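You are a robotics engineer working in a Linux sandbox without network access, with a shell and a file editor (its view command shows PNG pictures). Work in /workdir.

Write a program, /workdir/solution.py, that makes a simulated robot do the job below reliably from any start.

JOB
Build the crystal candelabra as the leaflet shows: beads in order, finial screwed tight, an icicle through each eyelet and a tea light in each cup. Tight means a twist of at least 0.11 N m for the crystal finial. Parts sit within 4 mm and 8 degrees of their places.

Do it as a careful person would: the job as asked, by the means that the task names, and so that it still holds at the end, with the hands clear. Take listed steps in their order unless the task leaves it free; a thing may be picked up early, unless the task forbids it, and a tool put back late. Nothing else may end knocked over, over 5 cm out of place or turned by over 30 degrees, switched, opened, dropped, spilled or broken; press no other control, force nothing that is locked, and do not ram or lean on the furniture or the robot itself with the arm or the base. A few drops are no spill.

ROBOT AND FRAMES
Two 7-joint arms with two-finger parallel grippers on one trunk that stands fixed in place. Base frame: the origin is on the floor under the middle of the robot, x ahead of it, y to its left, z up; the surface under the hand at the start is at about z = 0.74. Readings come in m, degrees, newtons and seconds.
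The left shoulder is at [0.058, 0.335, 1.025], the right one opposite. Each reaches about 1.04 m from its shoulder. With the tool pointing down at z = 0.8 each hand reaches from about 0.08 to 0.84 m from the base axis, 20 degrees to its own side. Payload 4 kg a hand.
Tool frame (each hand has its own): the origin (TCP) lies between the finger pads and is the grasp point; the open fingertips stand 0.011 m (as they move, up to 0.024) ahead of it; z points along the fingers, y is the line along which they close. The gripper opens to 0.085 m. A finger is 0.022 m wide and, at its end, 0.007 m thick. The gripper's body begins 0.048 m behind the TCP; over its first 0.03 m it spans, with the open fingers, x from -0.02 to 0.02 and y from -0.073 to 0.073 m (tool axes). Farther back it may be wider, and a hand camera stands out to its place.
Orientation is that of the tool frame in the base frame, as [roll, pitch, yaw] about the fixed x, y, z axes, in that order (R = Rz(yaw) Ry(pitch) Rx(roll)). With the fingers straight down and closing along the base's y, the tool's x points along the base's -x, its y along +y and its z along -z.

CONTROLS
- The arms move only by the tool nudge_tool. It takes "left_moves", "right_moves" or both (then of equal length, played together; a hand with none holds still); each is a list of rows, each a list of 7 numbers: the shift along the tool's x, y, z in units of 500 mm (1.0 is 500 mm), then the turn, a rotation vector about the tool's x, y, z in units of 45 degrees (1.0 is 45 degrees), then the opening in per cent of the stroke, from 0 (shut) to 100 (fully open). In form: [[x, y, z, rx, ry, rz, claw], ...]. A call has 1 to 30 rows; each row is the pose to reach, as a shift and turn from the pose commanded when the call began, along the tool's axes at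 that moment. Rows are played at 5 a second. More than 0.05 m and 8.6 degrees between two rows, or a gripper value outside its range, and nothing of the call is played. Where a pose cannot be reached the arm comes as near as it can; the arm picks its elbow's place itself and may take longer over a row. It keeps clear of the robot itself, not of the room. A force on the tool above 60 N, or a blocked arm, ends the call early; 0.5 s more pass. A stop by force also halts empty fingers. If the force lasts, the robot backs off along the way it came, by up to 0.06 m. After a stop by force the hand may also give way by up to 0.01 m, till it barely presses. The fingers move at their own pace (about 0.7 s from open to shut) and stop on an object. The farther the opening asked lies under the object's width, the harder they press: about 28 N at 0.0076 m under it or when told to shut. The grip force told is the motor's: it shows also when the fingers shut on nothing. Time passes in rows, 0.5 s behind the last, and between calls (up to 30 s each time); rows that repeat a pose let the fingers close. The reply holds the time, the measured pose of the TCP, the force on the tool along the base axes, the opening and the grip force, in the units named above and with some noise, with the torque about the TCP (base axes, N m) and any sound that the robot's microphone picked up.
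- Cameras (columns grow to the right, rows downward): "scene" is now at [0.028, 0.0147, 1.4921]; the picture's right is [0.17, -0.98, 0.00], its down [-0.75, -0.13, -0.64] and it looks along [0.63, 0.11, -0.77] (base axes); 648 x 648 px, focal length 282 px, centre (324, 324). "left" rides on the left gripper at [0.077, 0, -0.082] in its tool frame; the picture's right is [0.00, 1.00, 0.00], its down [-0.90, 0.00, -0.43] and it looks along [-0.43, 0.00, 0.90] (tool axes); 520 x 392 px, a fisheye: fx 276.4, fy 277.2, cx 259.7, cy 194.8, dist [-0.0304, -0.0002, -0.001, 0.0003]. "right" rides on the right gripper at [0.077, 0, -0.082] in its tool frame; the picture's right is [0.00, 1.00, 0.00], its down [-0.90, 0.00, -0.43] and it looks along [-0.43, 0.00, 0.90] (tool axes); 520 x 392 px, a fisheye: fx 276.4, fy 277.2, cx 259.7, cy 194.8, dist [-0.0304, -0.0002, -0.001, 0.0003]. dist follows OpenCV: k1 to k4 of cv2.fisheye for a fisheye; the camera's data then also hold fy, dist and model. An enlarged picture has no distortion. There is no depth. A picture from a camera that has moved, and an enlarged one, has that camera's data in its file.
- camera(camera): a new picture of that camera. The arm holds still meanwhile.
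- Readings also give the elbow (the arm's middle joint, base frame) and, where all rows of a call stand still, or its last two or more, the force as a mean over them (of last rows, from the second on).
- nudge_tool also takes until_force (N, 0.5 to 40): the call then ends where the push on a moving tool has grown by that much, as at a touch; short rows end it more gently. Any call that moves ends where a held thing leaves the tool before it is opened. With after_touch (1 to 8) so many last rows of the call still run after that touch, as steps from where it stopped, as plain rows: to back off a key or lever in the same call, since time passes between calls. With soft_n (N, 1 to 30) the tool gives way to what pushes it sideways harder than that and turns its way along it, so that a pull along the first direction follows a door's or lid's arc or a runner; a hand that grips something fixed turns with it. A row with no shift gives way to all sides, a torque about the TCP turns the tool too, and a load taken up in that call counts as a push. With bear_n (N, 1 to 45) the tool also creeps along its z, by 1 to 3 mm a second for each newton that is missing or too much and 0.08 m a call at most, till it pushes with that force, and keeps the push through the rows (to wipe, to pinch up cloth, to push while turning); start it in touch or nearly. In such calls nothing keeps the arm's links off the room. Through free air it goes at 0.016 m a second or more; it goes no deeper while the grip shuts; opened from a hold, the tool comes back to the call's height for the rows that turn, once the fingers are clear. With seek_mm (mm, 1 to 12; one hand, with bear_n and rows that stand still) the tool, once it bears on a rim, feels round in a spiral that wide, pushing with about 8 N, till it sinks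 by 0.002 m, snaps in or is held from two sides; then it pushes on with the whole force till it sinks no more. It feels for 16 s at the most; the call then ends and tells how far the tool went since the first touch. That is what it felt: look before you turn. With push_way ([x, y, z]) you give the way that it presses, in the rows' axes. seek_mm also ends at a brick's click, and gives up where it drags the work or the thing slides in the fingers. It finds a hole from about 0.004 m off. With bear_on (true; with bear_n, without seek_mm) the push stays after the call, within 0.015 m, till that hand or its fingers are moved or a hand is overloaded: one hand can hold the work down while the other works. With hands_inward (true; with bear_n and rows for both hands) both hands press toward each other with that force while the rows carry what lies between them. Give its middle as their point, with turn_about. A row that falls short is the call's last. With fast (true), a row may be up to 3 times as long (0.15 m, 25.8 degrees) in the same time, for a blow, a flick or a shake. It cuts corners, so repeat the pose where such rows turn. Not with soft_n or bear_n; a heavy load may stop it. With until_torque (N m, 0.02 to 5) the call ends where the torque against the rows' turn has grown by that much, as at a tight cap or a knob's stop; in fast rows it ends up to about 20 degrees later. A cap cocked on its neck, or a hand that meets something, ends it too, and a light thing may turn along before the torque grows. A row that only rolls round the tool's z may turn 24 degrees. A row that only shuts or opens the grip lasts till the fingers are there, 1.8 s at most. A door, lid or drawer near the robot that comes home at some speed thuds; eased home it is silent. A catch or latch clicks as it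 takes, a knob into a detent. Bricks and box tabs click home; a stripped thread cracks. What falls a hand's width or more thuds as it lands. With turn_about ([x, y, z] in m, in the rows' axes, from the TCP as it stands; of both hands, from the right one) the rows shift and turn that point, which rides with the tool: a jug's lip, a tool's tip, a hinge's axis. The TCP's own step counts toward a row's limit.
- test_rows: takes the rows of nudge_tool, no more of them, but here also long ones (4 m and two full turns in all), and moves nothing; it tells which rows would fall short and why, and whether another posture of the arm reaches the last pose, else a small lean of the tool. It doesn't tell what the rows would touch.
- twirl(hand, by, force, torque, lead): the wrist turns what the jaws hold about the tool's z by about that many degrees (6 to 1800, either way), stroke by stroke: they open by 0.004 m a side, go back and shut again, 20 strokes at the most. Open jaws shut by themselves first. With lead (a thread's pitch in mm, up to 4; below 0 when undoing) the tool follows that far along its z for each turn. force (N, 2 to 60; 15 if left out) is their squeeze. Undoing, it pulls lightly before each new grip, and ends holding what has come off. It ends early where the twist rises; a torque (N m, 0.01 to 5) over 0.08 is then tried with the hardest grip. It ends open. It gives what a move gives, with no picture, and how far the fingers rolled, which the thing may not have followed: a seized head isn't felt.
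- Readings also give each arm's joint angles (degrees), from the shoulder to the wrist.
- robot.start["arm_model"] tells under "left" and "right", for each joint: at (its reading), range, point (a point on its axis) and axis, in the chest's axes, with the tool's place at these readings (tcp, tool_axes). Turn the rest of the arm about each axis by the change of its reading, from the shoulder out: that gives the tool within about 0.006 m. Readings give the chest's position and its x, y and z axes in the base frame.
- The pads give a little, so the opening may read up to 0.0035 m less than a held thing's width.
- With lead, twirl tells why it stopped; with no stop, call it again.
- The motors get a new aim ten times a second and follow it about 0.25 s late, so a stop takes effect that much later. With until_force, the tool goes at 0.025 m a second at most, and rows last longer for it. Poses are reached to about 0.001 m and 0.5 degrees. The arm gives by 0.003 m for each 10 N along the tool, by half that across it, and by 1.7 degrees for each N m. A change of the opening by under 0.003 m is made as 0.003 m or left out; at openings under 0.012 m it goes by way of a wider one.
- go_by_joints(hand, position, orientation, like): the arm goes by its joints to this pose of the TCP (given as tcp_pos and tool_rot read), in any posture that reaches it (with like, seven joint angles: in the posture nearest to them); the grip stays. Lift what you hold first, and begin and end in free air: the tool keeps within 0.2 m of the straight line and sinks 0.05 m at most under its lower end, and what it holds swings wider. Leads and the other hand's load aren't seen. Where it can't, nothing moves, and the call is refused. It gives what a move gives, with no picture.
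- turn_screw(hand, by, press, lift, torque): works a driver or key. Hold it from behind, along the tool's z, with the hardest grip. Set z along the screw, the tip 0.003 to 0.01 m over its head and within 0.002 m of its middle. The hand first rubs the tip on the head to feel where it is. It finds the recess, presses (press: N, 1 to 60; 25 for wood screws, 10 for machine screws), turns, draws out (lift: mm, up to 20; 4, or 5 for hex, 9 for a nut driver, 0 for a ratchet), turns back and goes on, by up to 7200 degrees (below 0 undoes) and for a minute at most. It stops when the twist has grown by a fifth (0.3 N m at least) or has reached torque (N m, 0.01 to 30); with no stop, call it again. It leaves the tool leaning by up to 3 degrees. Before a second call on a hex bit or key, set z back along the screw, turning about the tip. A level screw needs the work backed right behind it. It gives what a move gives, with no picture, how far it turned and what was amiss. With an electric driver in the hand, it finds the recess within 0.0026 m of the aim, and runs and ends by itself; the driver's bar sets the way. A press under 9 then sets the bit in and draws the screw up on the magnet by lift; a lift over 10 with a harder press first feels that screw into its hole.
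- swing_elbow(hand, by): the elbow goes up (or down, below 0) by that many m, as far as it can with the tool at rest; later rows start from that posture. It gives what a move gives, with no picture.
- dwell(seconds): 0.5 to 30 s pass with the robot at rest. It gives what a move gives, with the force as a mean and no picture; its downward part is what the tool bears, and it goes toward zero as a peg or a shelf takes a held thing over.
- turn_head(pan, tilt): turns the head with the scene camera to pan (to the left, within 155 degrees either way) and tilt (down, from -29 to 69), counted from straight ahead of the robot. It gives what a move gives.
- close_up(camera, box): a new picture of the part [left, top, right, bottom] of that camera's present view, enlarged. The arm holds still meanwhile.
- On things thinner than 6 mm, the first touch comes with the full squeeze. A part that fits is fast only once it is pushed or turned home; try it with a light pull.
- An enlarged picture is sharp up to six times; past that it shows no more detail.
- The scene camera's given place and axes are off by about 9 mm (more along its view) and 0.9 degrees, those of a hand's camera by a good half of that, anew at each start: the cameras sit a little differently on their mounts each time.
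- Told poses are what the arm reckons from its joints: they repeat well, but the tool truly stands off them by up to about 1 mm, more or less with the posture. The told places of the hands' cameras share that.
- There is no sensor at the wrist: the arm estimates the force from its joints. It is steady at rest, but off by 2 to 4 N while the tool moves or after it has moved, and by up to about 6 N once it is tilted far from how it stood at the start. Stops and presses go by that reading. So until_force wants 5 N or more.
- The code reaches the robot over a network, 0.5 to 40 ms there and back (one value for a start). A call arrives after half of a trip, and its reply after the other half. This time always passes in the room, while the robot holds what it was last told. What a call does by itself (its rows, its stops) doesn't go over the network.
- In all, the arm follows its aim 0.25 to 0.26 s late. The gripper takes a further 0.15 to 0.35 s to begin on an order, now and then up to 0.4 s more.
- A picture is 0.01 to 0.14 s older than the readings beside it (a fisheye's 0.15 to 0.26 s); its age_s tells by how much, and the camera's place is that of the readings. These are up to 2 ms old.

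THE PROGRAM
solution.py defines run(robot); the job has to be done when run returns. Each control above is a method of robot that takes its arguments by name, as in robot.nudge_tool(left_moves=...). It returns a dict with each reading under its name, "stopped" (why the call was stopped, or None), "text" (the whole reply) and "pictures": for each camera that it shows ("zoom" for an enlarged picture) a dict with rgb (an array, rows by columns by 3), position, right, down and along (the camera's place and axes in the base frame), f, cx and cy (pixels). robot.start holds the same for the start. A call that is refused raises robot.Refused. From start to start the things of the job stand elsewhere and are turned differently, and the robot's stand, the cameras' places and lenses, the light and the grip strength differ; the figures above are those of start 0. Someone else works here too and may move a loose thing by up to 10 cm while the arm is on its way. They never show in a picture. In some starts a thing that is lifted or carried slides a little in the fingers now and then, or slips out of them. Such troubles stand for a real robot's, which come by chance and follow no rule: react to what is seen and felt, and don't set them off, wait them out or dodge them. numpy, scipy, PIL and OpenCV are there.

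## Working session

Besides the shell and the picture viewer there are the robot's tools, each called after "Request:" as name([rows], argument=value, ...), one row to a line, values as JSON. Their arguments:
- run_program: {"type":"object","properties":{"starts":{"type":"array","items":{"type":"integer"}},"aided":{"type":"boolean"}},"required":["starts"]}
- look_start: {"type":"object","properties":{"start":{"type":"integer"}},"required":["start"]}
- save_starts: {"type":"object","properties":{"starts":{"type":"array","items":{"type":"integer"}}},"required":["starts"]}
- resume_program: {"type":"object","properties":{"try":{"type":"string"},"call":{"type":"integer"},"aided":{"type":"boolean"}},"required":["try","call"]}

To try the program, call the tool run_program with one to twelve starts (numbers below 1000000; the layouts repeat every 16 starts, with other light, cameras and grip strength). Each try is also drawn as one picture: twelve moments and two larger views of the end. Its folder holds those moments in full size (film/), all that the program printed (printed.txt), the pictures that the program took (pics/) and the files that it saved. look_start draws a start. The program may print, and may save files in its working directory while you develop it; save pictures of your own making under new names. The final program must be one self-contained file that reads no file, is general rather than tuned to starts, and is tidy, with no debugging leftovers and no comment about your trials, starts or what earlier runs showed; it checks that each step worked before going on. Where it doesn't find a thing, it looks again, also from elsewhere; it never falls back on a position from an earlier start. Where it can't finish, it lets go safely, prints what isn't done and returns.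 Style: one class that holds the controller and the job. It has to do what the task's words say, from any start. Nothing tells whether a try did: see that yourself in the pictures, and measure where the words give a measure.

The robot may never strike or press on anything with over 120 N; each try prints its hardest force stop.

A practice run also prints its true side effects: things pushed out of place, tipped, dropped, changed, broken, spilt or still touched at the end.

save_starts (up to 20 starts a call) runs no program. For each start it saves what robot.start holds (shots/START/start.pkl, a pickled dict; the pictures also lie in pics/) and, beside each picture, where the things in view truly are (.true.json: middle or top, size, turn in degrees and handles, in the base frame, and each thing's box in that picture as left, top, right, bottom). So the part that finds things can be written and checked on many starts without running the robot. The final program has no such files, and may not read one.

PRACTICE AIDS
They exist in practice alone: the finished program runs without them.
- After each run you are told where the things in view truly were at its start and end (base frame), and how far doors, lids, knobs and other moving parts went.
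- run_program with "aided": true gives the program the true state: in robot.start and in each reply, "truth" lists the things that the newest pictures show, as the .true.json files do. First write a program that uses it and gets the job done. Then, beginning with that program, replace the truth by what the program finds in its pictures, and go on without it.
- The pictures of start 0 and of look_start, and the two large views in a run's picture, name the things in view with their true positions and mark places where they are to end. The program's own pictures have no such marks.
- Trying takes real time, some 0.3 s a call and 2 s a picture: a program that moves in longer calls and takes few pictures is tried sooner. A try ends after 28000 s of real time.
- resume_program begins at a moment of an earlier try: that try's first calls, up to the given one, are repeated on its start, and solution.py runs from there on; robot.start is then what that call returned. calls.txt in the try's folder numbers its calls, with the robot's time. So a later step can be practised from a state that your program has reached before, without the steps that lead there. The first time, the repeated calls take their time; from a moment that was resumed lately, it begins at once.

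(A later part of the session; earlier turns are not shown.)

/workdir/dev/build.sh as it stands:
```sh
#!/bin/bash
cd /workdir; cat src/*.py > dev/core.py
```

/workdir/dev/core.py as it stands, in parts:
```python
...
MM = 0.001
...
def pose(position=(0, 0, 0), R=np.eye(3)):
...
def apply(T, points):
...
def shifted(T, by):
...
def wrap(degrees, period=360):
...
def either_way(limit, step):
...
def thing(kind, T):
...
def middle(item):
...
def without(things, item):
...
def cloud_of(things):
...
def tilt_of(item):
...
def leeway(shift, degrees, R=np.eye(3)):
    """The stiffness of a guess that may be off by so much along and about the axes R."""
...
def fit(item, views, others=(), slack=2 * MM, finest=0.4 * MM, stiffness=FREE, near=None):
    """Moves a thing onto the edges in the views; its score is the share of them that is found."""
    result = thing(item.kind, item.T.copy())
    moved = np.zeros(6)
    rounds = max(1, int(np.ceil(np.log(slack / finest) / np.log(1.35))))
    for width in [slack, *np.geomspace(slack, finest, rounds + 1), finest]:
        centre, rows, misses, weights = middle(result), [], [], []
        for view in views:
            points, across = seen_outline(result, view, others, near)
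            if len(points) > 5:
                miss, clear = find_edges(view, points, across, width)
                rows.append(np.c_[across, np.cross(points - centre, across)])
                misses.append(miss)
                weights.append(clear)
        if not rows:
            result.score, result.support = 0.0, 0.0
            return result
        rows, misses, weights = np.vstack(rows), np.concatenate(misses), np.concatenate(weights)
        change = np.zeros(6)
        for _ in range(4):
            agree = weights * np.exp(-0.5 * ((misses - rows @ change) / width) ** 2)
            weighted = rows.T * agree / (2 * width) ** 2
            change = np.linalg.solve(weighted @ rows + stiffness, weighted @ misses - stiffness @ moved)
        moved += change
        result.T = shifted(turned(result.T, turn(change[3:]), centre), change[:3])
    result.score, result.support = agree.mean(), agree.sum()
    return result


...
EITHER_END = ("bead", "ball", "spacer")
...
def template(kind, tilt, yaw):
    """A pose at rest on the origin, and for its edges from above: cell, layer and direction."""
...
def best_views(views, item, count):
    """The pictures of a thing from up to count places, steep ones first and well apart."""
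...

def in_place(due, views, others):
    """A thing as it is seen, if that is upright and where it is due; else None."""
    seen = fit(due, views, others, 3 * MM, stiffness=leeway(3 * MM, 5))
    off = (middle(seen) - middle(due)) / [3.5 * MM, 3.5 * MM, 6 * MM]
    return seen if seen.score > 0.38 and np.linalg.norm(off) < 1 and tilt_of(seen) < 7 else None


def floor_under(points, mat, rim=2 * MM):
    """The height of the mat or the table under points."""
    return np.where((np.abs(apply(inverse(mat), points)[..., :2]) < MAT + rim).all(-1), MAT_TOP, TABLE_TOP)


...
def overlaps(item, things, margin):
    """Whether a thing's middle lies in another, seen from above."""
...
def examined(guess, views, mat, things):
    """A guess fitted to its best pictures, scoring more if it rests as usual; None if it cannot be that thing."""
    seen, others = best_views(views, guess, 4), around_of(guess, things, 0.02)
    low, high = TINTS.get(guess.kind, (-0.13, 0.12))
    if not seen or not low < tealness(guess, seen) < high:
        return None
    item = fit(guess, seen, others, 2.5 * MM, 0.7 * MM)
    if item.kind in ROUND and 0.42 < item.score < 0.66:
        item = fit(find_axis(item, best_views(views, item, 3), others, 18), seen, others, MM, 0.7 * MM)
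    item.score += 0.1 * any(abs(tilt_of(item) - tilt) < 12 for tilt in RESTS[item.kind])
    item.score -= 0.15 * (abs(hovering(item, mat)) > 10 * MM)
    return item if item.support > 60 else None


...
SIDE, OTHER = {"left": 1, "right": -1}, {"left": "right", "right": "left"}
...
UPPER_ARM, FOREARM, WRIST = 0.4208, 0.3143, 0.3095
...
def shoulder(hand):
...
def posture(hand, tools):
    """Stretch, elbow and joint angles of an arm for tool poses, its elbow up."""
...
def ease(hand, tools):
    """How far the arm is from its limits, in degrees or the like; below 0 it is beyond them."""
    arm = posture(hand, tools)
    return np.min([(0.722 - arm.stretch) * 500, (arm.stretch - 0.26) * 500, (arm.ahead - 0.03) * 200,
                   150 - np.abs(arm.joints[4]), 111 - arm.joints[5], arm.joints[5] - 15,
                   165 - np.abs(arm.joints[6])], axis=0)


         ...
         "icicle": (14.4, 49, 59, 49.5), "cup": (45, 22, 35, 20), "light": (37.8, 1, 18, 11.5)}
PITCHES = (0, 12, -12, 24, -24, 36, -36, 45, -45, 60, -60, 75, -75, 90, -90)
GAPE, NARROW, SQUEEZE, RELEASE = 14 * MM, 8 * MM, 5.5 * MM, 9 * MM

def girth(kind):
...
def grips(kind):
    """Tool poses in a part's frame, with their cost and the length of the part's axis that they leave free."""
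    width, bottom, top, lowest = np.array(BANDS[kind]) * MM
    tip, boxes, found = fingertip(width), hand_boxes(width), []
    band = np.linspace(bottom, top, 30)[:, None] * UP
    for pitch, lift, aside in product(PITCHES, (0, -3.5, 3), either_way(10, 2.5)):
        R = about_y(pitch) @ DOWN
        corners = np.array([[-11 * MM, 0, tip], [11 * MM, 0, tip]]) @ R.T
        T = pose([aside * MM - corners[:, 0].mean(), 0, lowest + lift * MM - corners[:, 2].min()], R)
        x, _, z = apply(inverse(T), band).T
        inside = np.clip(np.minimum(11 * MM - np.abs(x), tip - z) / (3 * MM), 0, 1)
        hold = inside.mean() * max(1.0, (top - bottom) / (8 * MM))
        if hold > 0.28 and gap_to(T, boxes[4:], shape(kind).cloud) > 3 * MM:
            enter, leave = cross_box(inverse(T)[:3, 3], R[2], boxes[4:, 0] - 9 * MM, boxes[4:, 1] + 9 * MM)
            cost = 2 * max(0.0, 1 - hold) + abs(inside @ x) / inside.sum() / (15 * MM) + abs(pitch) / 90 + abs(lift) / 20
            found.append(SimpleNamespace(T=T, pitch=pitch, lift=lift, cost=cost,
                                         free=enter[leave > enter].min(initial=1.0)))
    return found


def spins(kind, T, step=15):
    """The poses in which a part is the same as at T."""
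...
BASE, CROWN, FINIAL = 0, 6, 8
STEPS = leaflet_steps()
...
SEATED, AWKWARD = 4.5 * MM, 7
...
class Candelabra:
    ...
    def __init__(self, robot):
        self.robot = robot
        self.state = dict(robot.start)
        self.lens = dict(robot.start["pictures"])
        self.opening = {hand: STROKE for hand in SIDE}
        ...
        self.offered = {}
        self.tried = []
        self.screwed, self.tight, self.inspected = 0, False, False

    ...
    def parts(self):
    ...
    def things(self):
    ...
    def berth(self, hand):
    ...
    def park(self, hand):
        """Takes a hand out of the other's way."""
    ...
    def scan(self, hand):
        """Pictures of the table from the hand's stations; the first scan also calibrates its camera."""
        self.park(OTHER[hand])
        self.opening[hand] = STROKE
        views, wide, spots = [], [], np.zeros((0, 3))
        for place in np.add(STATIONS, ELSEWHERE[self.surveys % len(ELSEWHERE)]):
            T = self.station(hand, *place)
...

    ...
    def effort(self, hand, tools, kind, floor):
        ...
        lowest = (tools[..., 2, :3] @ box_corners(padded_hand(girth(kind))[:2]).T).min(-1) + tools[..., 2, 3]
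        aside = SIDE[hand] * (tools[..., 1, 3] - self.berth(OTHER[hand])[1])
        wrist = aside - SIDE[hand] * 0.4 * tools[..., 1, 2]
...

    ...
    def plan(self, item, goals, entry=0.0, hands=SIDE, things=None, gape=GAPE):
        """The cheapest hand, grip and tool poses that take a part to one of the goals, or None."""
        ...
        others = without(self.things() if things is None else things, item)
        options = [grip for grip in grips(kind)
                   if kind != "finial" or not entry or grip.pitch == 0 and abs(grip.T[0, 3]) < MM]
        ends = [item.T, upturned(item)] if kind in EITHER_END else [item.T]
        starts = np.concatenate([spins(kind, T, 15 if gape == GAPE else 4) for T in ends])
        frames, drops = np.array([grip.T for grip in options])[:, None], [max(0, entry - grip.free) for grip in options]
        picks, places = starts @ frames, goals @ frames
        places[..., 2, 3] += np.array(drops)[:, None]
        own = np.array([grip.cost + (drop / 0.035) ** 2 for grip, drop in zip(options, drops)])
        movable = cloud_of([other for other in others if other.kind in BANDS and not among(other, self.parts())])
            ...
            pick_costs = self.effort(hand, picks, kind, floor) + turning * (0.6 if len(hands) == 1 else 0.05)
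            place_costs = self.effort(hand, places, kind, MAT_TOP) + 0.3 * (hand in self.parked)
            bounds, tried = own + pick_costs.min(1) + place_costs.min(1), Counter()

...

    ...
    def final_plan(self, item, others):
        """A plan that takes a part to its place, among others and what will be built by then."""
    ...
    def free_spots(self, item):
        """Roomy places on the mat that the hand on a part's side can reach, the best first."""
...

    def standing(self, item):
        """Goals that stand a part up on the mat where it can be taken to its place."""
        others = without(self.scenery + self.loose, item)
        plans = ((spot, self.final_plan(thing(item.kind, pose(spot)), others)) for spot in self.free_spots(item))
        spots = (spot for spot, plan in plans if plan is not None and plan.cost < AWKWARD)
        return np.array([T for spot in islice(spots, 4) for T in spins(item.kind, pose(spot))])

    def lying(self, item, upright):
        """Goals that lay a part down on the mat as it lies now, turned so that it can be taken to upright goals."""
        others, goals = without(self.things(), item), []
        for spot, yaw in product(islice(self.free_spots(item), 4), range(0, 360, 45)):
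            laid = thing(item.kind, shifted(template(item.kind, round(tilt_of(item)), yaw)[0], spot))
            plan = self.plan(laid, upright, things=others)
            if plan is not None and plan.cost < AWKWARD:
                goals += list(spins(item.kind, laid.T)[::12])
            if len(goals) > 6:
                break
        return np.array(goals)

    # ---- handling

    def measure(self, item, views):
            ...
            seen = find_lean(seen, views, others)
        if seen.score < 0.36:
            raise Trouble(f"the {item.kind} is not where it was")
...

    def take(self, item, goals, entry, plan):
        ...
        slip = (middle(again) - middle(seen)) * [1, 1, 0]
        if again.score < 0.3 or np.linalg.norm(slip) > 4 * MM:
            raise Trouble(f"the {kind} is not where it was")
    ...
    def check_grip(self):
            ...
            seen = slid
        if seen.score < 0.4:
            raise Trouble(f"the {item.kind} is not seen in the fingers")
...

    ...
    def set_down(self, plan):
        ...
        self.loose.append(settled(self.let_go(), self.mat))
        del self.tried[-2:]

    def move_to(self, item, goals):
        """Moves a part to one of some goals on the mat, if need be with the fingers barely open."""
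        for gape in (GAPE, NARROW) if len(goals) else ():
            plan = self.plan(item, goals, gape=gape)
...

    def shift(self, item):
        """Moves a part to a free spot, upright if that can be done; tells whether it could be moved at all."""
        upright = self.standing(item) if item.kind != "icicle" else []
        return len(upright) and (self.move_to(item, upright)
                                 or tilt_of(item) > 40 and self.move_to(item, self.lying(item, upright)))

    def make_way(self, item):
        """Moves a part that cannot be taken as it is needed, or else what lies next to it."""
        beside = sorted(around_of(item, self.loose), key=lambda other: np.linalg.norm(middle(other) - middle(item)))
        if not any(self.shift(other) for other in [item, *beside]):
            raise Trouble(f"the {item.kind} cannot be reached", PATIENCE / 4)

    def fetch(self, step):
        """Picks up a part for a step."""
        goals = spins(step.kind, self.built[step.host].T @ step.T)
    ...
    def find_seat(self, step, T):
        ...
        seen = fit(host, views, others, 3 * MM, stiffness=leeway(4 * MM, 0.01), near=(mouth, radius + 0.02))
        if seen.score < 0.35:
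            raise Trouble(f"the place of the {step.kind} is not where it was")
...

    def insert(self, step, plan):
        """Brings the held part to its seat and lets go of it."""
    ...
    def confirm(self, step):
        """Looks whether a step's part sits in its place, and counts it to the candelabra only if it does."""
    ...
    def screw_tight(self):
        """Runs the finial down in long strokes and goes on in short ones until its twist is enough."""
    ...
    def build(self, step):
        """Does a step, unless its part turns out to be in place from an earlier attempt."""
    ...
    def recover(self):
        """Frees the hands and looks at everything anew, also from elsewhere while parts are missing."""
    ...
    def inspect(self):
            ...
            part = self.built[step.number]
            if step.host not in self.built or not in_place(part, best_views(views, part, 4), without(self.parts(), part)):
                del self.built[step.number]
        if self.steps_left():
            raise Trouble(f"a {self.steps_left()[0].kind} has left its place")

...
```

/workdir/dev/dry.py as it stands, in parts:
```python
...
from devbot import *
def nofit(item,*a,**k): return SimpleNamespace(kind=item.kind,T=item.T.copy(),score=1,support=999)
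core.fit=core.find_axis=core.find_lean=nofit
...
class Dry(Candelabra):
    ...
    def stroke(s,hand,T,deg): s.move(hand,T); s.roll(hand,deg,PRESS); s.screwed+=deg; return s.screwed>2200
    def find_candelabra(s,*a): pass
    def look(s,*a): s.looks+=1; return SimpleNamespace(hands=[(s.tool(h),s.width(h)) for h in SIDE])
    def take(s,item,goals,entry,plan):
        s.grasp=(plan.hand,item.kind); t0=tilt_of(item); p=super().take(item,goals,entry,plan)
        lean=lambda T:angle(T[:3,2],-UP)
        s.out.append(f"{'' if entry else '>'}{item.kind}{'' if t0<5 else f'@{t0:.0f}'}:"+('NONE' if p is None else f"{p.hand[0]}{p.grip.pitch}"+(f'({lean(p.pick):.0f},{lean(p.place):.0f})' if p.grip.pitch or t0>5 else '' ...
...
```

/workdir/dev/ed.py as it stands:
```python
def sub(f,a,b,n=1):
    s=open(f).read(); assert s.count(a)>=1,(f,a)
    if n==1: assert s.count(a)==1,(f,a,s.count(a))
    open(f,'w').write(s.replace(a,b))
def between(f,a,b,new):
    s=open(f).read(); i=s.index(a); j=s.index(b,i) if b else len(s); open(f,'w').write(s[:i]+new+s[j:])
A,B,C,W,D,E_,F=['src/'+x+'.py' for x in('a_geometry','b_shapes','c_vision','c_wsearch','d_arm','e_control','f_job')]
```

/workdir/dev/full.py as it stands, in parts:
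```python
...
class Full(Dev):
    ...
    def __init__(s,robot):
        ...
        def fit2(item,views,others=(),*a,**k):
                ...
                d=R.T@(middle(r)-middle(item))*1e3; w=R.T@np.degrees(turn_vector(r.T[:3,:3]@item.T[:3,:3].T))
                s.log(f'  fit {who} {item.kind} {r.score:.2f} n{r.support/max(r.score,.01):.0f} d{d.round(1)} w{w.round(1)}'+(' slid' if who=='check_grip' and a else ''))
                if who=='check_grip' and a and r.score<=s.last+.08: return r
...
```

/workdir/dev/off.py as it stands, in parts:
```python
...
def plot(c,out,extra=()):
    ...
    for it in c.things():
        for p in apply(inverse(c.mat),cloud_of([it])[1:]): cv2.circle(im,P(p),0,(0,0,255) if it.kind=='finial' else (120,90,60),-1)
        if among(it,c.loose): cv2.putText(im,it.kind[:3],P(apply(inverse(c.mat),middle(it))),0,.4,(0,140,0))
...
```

```bash
cd /workdir && cat > /tmp/e5.py <<'EOF'
import sys; sys.path.insert(0,'dev')
from ed import *
sub(D,'''    arm = posture(hand, tools)
    return np.min(''','''    arm = posture(hand, tools)
    across = np.linalg.norm((tools[..., :3, 3] - WRIST * tools[..., :3, 2] - shoulder(OTHER[hand]))[..., :2], axis=-1)
    return np.min(''')
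sub(D,"165 - np.abs(arm.joints[6])], axis=0)","165 - np.abs(arm.joints[6]), (across - 0.3) * 200], axis=0)")
sub(F,"aside = SIDE[hand] * (tools[..., 1, 3] - self.berth(OTHER[hand])[1])","aside = SIDE[hand] * tools[..., 1, 3] + min(0.52, abs(self.berth(OTHER[hand])[1]))")
sub(F,"MAT_TOP) + 0.3 * (hand in self.parked)","MAT_TOP) + 0.3 * (hand in self.parked) + 0.7 * self.failures[hand]")
sub(F,'''        self.park(OTHER[hand])
        self.opening[hand] = girth(kind) + plan.gape
''','''        self.park(OTHER[hand])
        self.failures[hand] += 1
        self.opening[hand] = girth(kind) + plan.gape
''')
sub(F,"        del self.tried[-2:]\n","        del self.tried[-2:]\n        self.failures[hand] -= 1\n")
sub(F,"        self.tried = []\n","        self.tried, self.failures = [], Counter()\n")
sub(E_,"        self.tried = []\n","        self.tried, self.failures = [], Counter()\n")
sub(F,"if seen.score < 0.36:","if seen.score < 0.28:")
sub(F,"if again.score < 0.3 or np.linalg.norm(slip) > 4 * MM:","if again.count > 20 and again.score < 0.25 or np.linalg.norm(slip) > 4 * MM:")
sub(F,"if seen.score < 0.4:","if seen.score < 0.28:")
sub(F,"if seen.score < 0.35:","if seen.score < 0.3:")
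sub(C,"result.score, result.support = 0.0, 0.0","result.score, result.count = 0.0, 0")
sub(C,"result.score, result.support = agree.mean(), agree.sum()","result.score, result.count = agree.mean(), len(agree)")
sub(W,"item.support > 60","support > 60")
sub(W,"    item.score += 0.1 * any(","    support = item.score * item.count\n    item.score += 0.1 * any(")
between(W,"def in_place(","def floor_under(",'''def in_place(due, views, others, doubt=1):
    """A thing as it is seen, if that is upright and where it is due; else None.  Far views leave more doubt."""
    seen = fit(due, views, others, 3 * MM, stiffness=leeway(3 * MM, 5))
    off = (middle(seen) - middle(due)) / [3.5 * MM, 3.5 * MM, 6 * MM]
    return seen if seen.score > 0.38 and max(np.linalg.norm(off), tilt_of(seen) / 7) < doubt else None


''')
sub(F,'''            if step.host not in self.built or not in_place(part, best_views(views, part, 4), without(self.parts(), part)):
                del self.built[step.number]
''','''            if step.host not in self.built:
                del self.built[step.number]
            elif not in_place(part, best_views(views, part, 4), without(self.parts(), part), 2):
                self.confirm(step)
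''')
sub('dev/full.py',"n{r.support/max(r.score,.01):.0f}","n{r.count}")
sub('dev/dry.py',"support=999","count=999")
EOF
python /tmp/e5.py && bash dev/build.sh; grep -h "fit in_place" runs/021_start*/log.txt | sed 's/.*in_place //' | awk '{k=$1; s=$2; if(!(k in m)||s<m[k])m[k]=s; n[k]++} END{for(k in m) print k,n[k],m[k]}'; (python dev/dry.py 3 5 0 1 2 4 6 7 > o1.txt 2>&1 & python dev/dry.py 8 9 10 11 12 13 14 15 > o2.txt 2>&1; wait); cat o1.txt o2.txt | awk '{n=gsub(/>/,">"); print $1,$2,$3,$5,$10,$11,"regrasps",n, (/TROUBLE/?"TROUBLE":"")}'; grep "^10 " o2.txt | sed 's/.*finial://'
```

```text
light 41 0.64
crown 6 0.50
finial 12 0.54
spacer 12 0.55
ball 6 0.52
foot 6 0.54
icicle 44 0.52
bead 12 0.60
cup 44 0.50
3 cpu 19 940s foot:r36(36,36)d54 7.1 regrasps 3 
5 cpu 17 866s foot:r-45(45,45) 5.7 regrasps 1 
0 cpu 24 942s foot@18:l-45(30,45) 5.8 regrasps 3 
1 cpu 22 907s foot:r-45(45,45) 5.8 regrasps 1 
2 cpu 21 874s foot:r-45(45,45) 5.6 regrasps 1 
4 cpu 23 952s >foot:r24(24,24) 3.8 regrasps 3 
6 cpu 20 879s foot:r-45(45,45) 5.9 regrasps 1 
7 cpu 24 892s foot:r-45(45,45) 5.6 regrasps 2 
8 cpu 23 954s foot:r-45(45,45) 5.7 regrasps 3 
9 cpu 19 880s foot:r45(45,45)d38 7.1 regrasps 1 
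10 cpu 20 908s foot:r-45(45,45) 5.7 regrasps 2 
11 cpu 26 943s foot:l-45(45,45) 6.2 regrasps 2 
12 cpu 19 894s foot:r-45(45,45) 5.5 regrasps 1 
13 cpu 21 908s foot:r-45(45,45) 5.6 regrasps 2 
14 cpu 22 918s foot:r-45(45,45) 5.6 regrasps 2 
15 cpu 22 941s foot:r-45(45,45) 5.5 regrasps 3 
l0 1.8 | icicle:l0 0.9 | icicle:l0 1.0 | icicle:l0 1.4 | icicle:l0 1.0 | cup:l0 1.5 | cup:r24(24,24) 2.1 | cup:r0 1.3 | cup:r12(12,12) 1.7 | light:l-24(24,24) 4.2 | light@18:l-36(18,36) 4.1 | light@25:l-36(11,36) 4.3 | light@22:l-36(14,36) 4.2
```

```bash
cd /workdir && python - <<'EOF'
import sys; sys.path.insert(0,'dev')
from ed import *
sub(F,"own = np.array([grip.cost + (drop / 0.035) ** 2 for grip, drop in zip(options, drops)])","own = np.array([grip.cost + (drop / 0.035) ** 2 + (entry and grip.pitch > 30) for grip, drop in zip(options, drops)])")
EOF
bash dev/build.sh; cat > dev/dryfall.py <<'EOF'
# dry run of single steps with the part fallen in odd ways: python dev/dryfall.py world...
from dry import *
import copy
core.print=lambda *a:None
CASES=[('foot',126),('foot',180),('bead',90),('spacer',90),('ball',45),('ball',90),('icicle',86),('icicle',86),('icicle',-86),('cup',67),('cup',90),('cup',180),('light',90),('light',135)]
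if os.environ.get('K'): CASES=[c for c in CASES if c[0] in os.environ['K']]
for n in map(int,sys.argv[1:]):
    c=Dry(n); c.out=[]; rng=np.random.default_rng(n); c.park('right'); c.park('left'); done=set(); res=[]
    for st in STEPS:
        if st.kind not in done:
            done.add(st.kind)
            for kind,t in CASES:
                if kind!=st.kind: continue
                d=copy.copy(c)
                for k in('state','built','loose','parked','opening','offered','tried','failures'): setattr(d,k,copy.deepcopy(getattr(c,k)))
                d.out=[]; mine=[i for i in d.loose if i.kind==kind]; it=mine[0]; d.loose=[i for i in d.loose if i.kind!=kind]
                for _ in range(200):
                    if t<0:
                        rack=[r for r in d.scenery if r.kind=='icicle rack'][0]; it.T=shifted(template(kind,-t,int(rng.uniform(0,360)))[0],apply(rack.T,[rng.uniform(-.05,.05),0,.056])); break
                    p=middle(mine[-1])*[1,1,0]+[*rng.normal(0,.04,2),0]; p[2]=floor_under(p,d.mat); T=shifted(template(kind,t,int(rng.uniform(0,360)))[0],p)
                    if cKDTree(cloud_of(d.things())).query(cloud_of([thing(kind,T)])[1:])[0].min()>.003 and not overlaps(thing(kind,T),d.things(),.003): it=thing(kind,T); break
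                d.loose.append(it); t0=time.time()
                try: d.build(st); r='ok'
                except Trouble as e: r='FAIL '+str(e)[-14:]
                res.append(f'{kind}@{t} {r} {len(d.out)}'+(f' t{time.time()-t0:.0f}' if time.time()-t0>15 else '')+(' '+str(d.out) if os.environ.get('V') else ''))
        c.build(st)
        if st.number==FINIAL: c.screw_tight()
    print(n,' | '.join(res),flush=True)
EOF
(python dev/dryfall.py 0 3 6 > o1.txt 2>&1 & python dev/dryfall.py 10 12 15 > o2.txt 2>&1; wait); cat o1.txt o2.txt
```

```text
0 foot@126 FAIL not be reached 0 | foot@180 FAIL not be reached 0 | bead@90 ok 2 | spacer@90 ok 1 | ball@45 ok 1 | ball@90 ok 1 | icicle@86 FAIL not be reached 0 | icicle@86 FAIL not be reached 0 | icicle@-86 FAIL not be reached 0 | cup@67 ok 1 | cup@90 ok 2 | cup@180 FAIL not be reached 0 | light@90 ok 1 | light@135 FAIL not be reached 0
3 foot@126 FAIL not be reached 1 | foot@180 FAIL d be picked up 6 | bead@90 ok 1 | spacer@90 ok 2 | ball@45 ok 1 | ball@90 ok 2 | icicle@86 FAIL not be reached 0 | icicle@86 FAIL not be reached 0 | icicle@-86 FAIL not be reached 0 | cup@67 ok 1 | cup@90 ok 2 | cup@180 FAIL not be reached 0 | light@90 ok 2 | light@135 FAIL not be reached 0
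6 foot@126 FAIL not be reached 1 | foot@180 FAIL d be picked up 6 | bead@90 ok 2 | spacer@90 ok 2 | ball@45 ok 1 | ball@90 ok 1 | icicle@86 FAIL not be reached 0 | icicle@86 FAIL not be reached 0 | icicle@-86 FAIL not be reached 1 | cup@67 ok 1 | cup@90 FAIL the right hand 0 | cup@180 FAIL not be reached 0 | light@90 ok 1 | light@135 FAIL not be reached 0
10 foot@126 FAIL d be picked up 6 | foot@180 FAIL not be reached 0 | bead@90 ok 2 | spacer@90 ok 2 | ball@45 ok 1 | ball@90 ok 2 | icicle@86 FAIL not be reached 0 | icicle@86 FAIL not be reached 0 | icicle@-86 FAIL not be reached 2 | cup@67 ok 1 | cup@90 ok 1 | cup@180 FAIL not be reached 2 | light@90 FAIL not be reached 0 | light@135 FAIL not be reached 0
12 foot@126 FAIL not be reached 0 | foot@180 FAIL not be reached 0 | bead@90 ok 1 | spacer@90 FAIL the right hand 1 | ball@45 ok 1 | ball@90 ok 2 | icicle@86 FAIL not be reached 0 | icicle@86 FAIL not be reached 0 | icicle@-86 FAIL not be reached 2 | cup@67 ok 1 | cup@90 ok 2 | cup@180 FAIL not be reached 0 | light@90 ok 2 | light@135 FAIL not be reached 0
15 foot@126 FAIL not be reached 4 | foot@180 FAIL not be reached 2 | bead@90 ok 1 | spacer@90 FAIL not be reached 0 | ball@45 ok 1 | ball@90 ok 1 | icicle@86 FAIL not be reached 0 | icicle@86 FAIL not be reached 0 | icicle@-86 FAIL not be reached 0 | cup@67 ok 1 | cup@90 ok 2 | cup@180 FAIL not be reached 0 | light@90 ok 2 | light@135 FAIL not be reached 0
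```

```bash
cd /workdir && cat > /tmp/e6.py <<'EOF'
import sys; sys.path.insert(0,'dev')
from ed import *
sub(D,"PITCHES = (0, 12, -12, 24, -24, 36, -36, 45, -45, 60, -60, 75, -75, 90, -90)\n","""PITCHES = [0] + [sign * pitch for pitch in (12, 24, 36, 45, 60, 75, 90, 105, 120, 135) for sign in (1, -1)]
# The tilts by way of which an overturned part is set upright.
STAGES = {"foot": (35, 126), "cup": (49, 90), "light": (90,)}
""")
sub(D,'''"""Tool poses in a part's frame, with their cost and the length of the part's axis that they leave free."""''',
 '''"""Tool poses in a part's frame, with their cost, the length of its axis that they leave free,
    and how far short of its seat they have to let go of it."""''')
sub(D,'''    for pitch, lift, aside in product(PITCHES, (0, -3.5, 3), either_way(10, 2.5)):
''','''    lifts = (0, -3.5, 3) + (-9, -11, -13) * (kind == "icicle")
    for pitch, lift, aside in product(PITCHES, lifts, either_way(10, 2.5)):
''')
sub(D,"""cost=cost,
                                         free=""","""cost=cost, short=-lift * MM * (lift < -4),
                                         free=""")
sub(F,'''        options = [grip for grip in grips(kind)
                   if kind != "finial" or not entry or grip.pitch == 0 and abs(grip.T[0, 3]) < MM]
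''','''        tilt = abs(wrap(tilt_of(item), 180 if kind in EITHER_END else 360))
        options = [grip for grip in grips(kind) if abs(abs(grip.pitch) - tilt) < 55 and (tilt > 30 or not grip.short)
                   and (kind != "finial" or not entry or grip.pitch == 0 and abs(grip.T[0, 3]) < MM)]
        if not (options and len(goals)):
            return None
''')
sub(F,'''        frames, drops = np.array([grip.T for grip in options])[:, None], [max(0, entry - grip.free) for grip in options]
''','''        frames = np.array([grip.T for grip in options])[:, None]
        drops = [entry and max(grip.short, entry - grip.free) for grip in options]
''')
between(F,"    def standing(self","    # ---- handling",'''    def standing(self, item):
        """Goals that stand a part up on the mat where it can be taken to its place."""
        others = without(self.scenery + self.loose, item)
        plans = ((spot, self.final_plan(thing(item.kind, pose(spot)), others)) for spot in self.free_spots(item))
        spots = (spot for spot, plan in plans if plan is not None and plan.cost < AWKWARD)
        return np.array([T for spot in islice(spots, 4) for T in spins(item.kind, pose(spot))])

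    def lying(self, item, tilt, further):
        """Goals that lay a part on the mat at a tilt, turned so that it can be taken to further goals or to its place."""
        others, goals = without(self.scenery + self.loose, item), []
        for spot, yaw in product(islice(self.free_spots(item), 4), range(0, 360, 45)):
            laid = thing(item.kind, shifted(template(item.kind, tilt, yaw)[0], spot))
            plan = self.plan(laid, further, things=others + self.parts()) if len(further) else self.final_plan(laid, others)
            if plan is not None and plan.cost < AWKWARD:
                goals += list(spins(item.kind, laid.T)[::12])
            if len(goals) > 6:
                break
        return np.array(goals)

''')
sub(F,"for gape in (GAPE, NARROW) if len(goals) else ():","for gape in (GAPE, NARROW):")
between(F,"    def shift(self","    def make_way",'''    def shift(self, item):
        """Moves a part to a free spot, as near to upright as can be; tells whether it could be moved at all."""
        goals, tilt = self.standing(item) if item.kind != "icicle" else [], round(tilt_of(item))
        if self.move_to(item, goals):
            return True
        for stage in [stage for stage in STAGES.get(item.kind, ()) if stage < tilt - 15] + [tilt] * (tilt > 40):
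            goals = self.lying(item, stage, goals)
            if self.move_to(item, goals):
                if stage != tilt:
                    self.recover()
                return True
        return False

''')
EOF
python /tmp/e6.py && bash dev/build.sh; (V=1 K=icicle python dev/dryfall.py 0 3 6 > o1.txt 2>&1 & V=1 K=icicle python dev/dryfall.py 10 12 15 > o2.txt 2>&1; wait); cat o1.txt o2.txt
```

```text
0 icicle@86 FAIL not be reached 0 [] | icicle@86 ok 2 ['>icicle@86:l90(4,4) 2.5', 'icicle@86:l-36(50,36)d9 5.3'] | icicle@-86 ok 2 ['>icicle@86:l90(4,4) 2.3', 'icicle@86:l-36(50,36)d9 5.3']
3 icicle@86 FAIL not be reached 0 [] | icicle@86 FAIL not be reached 0 [] | icicle@-86 ok 2 ['>icicle@86:l90(4,4) 2.5', 'icicle@86:l-36(50,36)d9 5.3']
6 icicle@86 ok 2 ['>icicle@86:l-90(4,4) 2.3', 'icicle@86:l45(41,45)d9 7.1'] | icicle@86 ok 2 ['>icicle@86:l90(4,4) 2.4', 'icicle@86:l-36(50,36)d9 5.3'] | icicle@-86 ok 2 ['>icicle@86:l-105(19,19) 4.5', 'icicle@86:l-36(50,36)d9 5.6']
10 icicle@86 FAIL not be reached 0 [] | icicle@86 FAIL not be reached 0 [] | icicle@-86 FAIL not be reached 2 ['>light:l-24(24,24) 3.2', '>light:l0 1.3']
12 icicle@86 ok 1 ['icicle@86:l-45(41,45)d11 7.4'] | icicle@86 FAIL not be reached 0 [] | icicle@-86 ok 2 ['>icicle@86:l135(49,49) 9.1', 'icicle@86:l-36(50,36)d9 5.5']
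15 icicle@86 ok 2 ['>icicle@86:l105(19,19) 3.3', 'icicle@86:l-36(50,36)d9 5.2'] | icicle@86 FAIL not be reached 0 [] | icicle@-86 ok 2 ['>icicle@86:l135(49,49) 8.3', 'icicle@86:l-36(50,36)d9 5.2']
```

```bash
cd /workdir && python - <<'EOF'
import sys; sys.path.insert(0,'dev')
from ed import *
f='dev/dryfall.py'
sub(f,"                try: d.build(st); r='ok'\n","                im=plot(d,kind); im=im[150:520,140:1040]\n                try: d.build(st); r='ok'\n")
sub(f,"except Trouble as e: r='FAIL '+str(e)[-14:]","except Trouble as e: r='FAIL '+str(e)[-14:]; cv2.putText(im,f'{n} {kind}@{t}',(5,20),0,.7,(0,0,255),2); cv2.imwrite(f'/tmp/fail_{n}_{len(res)}.png',im)")
sub(f,"import copy","import copy\nfrom off import plot")
sub('dev/off.py',"it.kind=='finial'","it.kind==out")
EOF
rm -f /tmp/fail_*; (K=icicle python dev/dryfall.py 0 3 12 > o1.txt 2>&1 & K=icicle python dev/dryfall.py 10 15 > o2.txt 2>&1; wait); cat > dev/fails.py <<'EOF'
import cv2,glob,numpy as np
L=[cv2.imread(f) for f in sorted(glob.glob('/tmp/fail_*.png'))][:8]
L+= [L[0]*0+255]*(len(L)%2)
cv2.imwrite('m.jpg',np.vstack([np.hstack(L[i:i+2]) for i in range(0,len(L),2)]))
EOF
python dev/fails.py
```

```text
(no output)
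```

View /workdir/m.jpg

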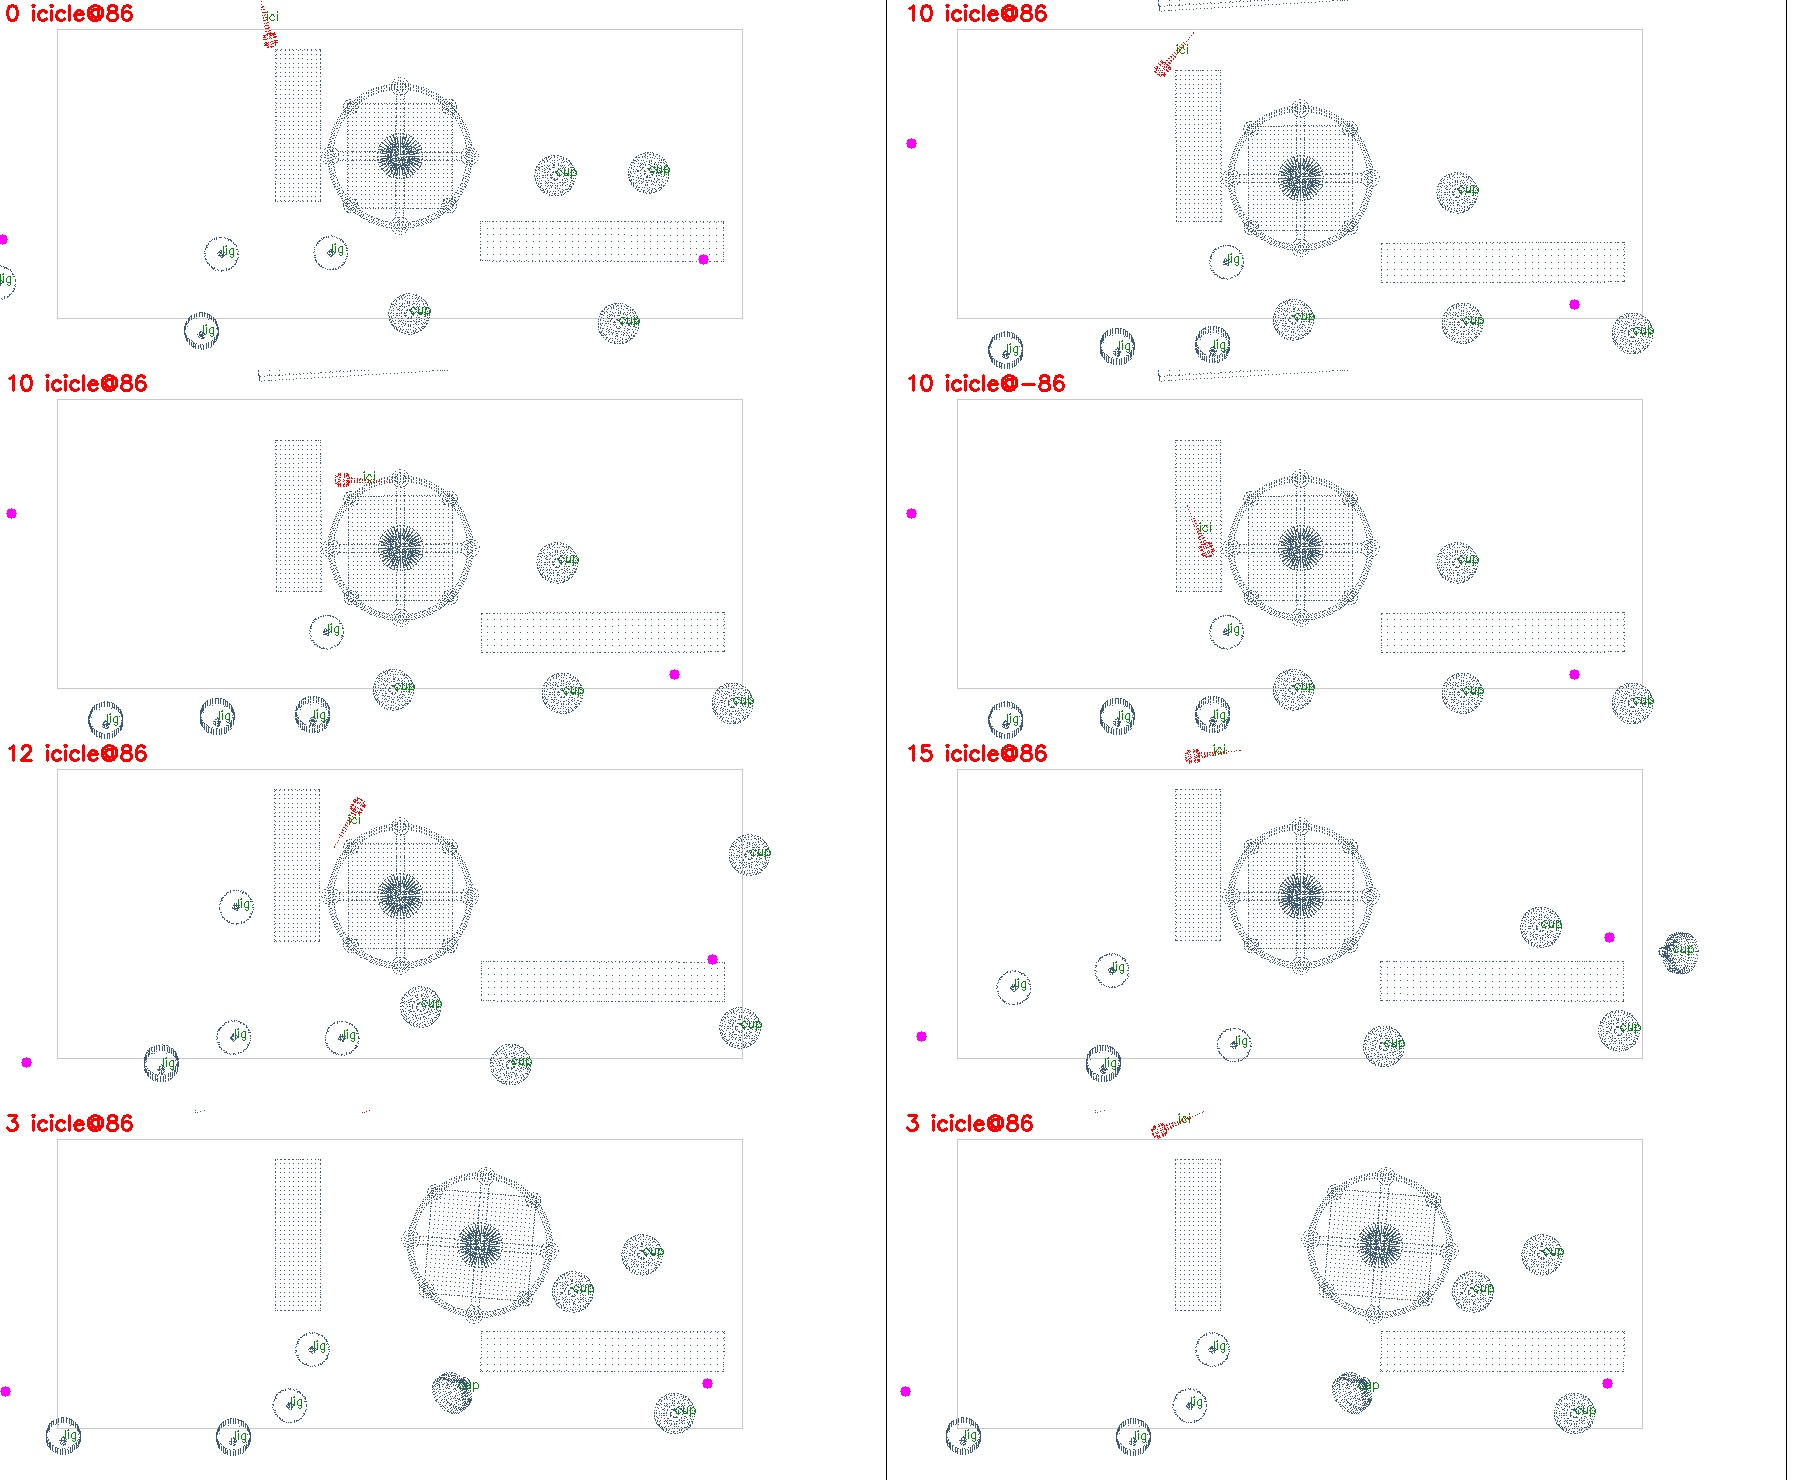

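```bash
cd /workdir && rm -f /tmp/fail_*; (K="foot cup light spacer" timeout 560 python dev/dryfall.py 0 6 3 > o1.txt 2>&1 & K="foot cup light spacer" timeout 560 python dev/dryfall.py 10 12 15 > o2.txt 2>&1; wait); cat o1.txt o2.txt | tail -30 | cut -c1-400
```

```text
    try: d.build(st); r='ok'
         ~~~~~~~^^^^
  File "/workdir/dev/core.py", line 1760, in build
    self.insert(step, self.fetch(step))
                      ~~~~~~~~~~^^^^^^
  File "/workdir/dev/core.py", line 1653, in fetch
    self.make_way(parts[0])
    ~~~~~~~~~~~~~^^^^^^^^^^
  File "/workdir/dev/core.py", line 1640, in make_way
    if not any(self.shift(other) for other in [item, *beside]):
           ~~~^^^^^^^^^^^^^^^^^^^^^^^^^^^^^^^^^^^^^^^^^^^^^^^^
  File "/workdir/dev/core.py", line 1640, in <genexpr>
    if not any(self.shift(other) for other in [item, *beside]):
               ~~~~~~~~~~^^^^^^^
  File "/workdir/dev/core.py", line 1633, in shift
    self.recover()
    ~~~~~~~~~~~~^^
  File "/workdir/dev/core.py", line 1786, in recover
    self.make_out(*self.scan_all())
                   ~~~~~~~~~~~~~^^
  File "/workdir/dev/core.py", line 1321, in scan_all
    views, spots = zip(*(self.scan(hand) for hand in sorted(SIDE, key=self.parked.__contains__)))
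                   ~~~^^^^^^^^^^^^^^^^^^^^^^^^^^^^^^^^^^^^^^^^^^^^^^^^^^^^^^^^^^^^^^^^^^^^^^^^^^^
  File "/workdir/dev/core.py", line 1321, in <genexpr>
    views, spots = zip(*(self.scan(hand) for hand in sorted(SIDE, key=self.parked.__contains__)))
                         ~~~~~~~~~^^^^^^
  File "/workdir/dev/core.py", line 1301, in scan
    wide.append(self.call("camera", camera=hand)["pictures"][hand])
                ~~~~~~~~~~~~~~~~~~~~~~~~~~~~~~~~^^^^^^^^^^^^
KeyError: 'pictures'
```

```bash
cd /workdir && python - <<'EOF'
import sys; sys.path.insert(0,'dev')
from ed import *
sub('dev/dry.py',"    def find_candelabra(s,*a): pass\n","""    def find_candelabra(s,*a): pass
    def recover(s):
        it=s.loose[-1]
        if it.kind=='foot' and tilt_of(it)<60: it.T=pose([*middle(it)[:2],MAT_TOP])
""")
EOF
rm -f /tmp/fail_*; (K="foot cup light spacer" timeout 560 python dev/dryfall.py 0 6 3 > o1.txt 2>&1 & K="foot cup light spacer" timeout 560 python dev/dryfall.py 10 12 15 > o2.txt 2>&1; wait); cat o1.txt o2.txt | tail -12 | cut -c1-400; python dev/fails.py
```

```text
0 foot@126 ok 3 | foot@180 ok 3 | spacer@90 ok 1 | cup@67 ok 1 | cup@90 ok 1 | cup@180 ok 3 | light@90 ok 2 | light@135 ok 2
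6 foot@126 ok 3 | foot@180 ok 3 | spacer@90 ok 2 | cup@67 ok 1 | cup@90 ok 1 | cup@180 FAIL not be reached 0 | light@90 ok 1 | light@135 ok 2
3 foot@126 FAIL not be reached 1 | foot@180 ok 6 | spacer@90 ok 2 | cup@67 FAIL the right hand 0 | cup@90 ok 2 | cup@180 FAIL not be reached 0 | light@90 ok 2 | light@135 ok 2
10 foot@126 ok 2 | foot@180 ok 3 | spacer@90 FAIL not be reached 0 | cup@67 ok 1 | cup@90 ok 1 | cup@180 ok 3 | light@90 FAIL not be reached 0 | light@135 ok 3
12 foot@126 ok 3 | foot@180 FAIL not be reached 0 | spacer@90 ok 1 | cup@67 ok 1 | cup@90 ok 1 | cup@180 ok 3 | light@90 ok 2 | light@135 ok 2
15 foot@126 ok 2 | foot@180 ok 3 | spacer@90 ok 2 | cup@67 ok 1 | cup@90 ok 2 | cup@180 FAIL not be reached 0 | light@90 ok 1 | light@135 ok 3
```

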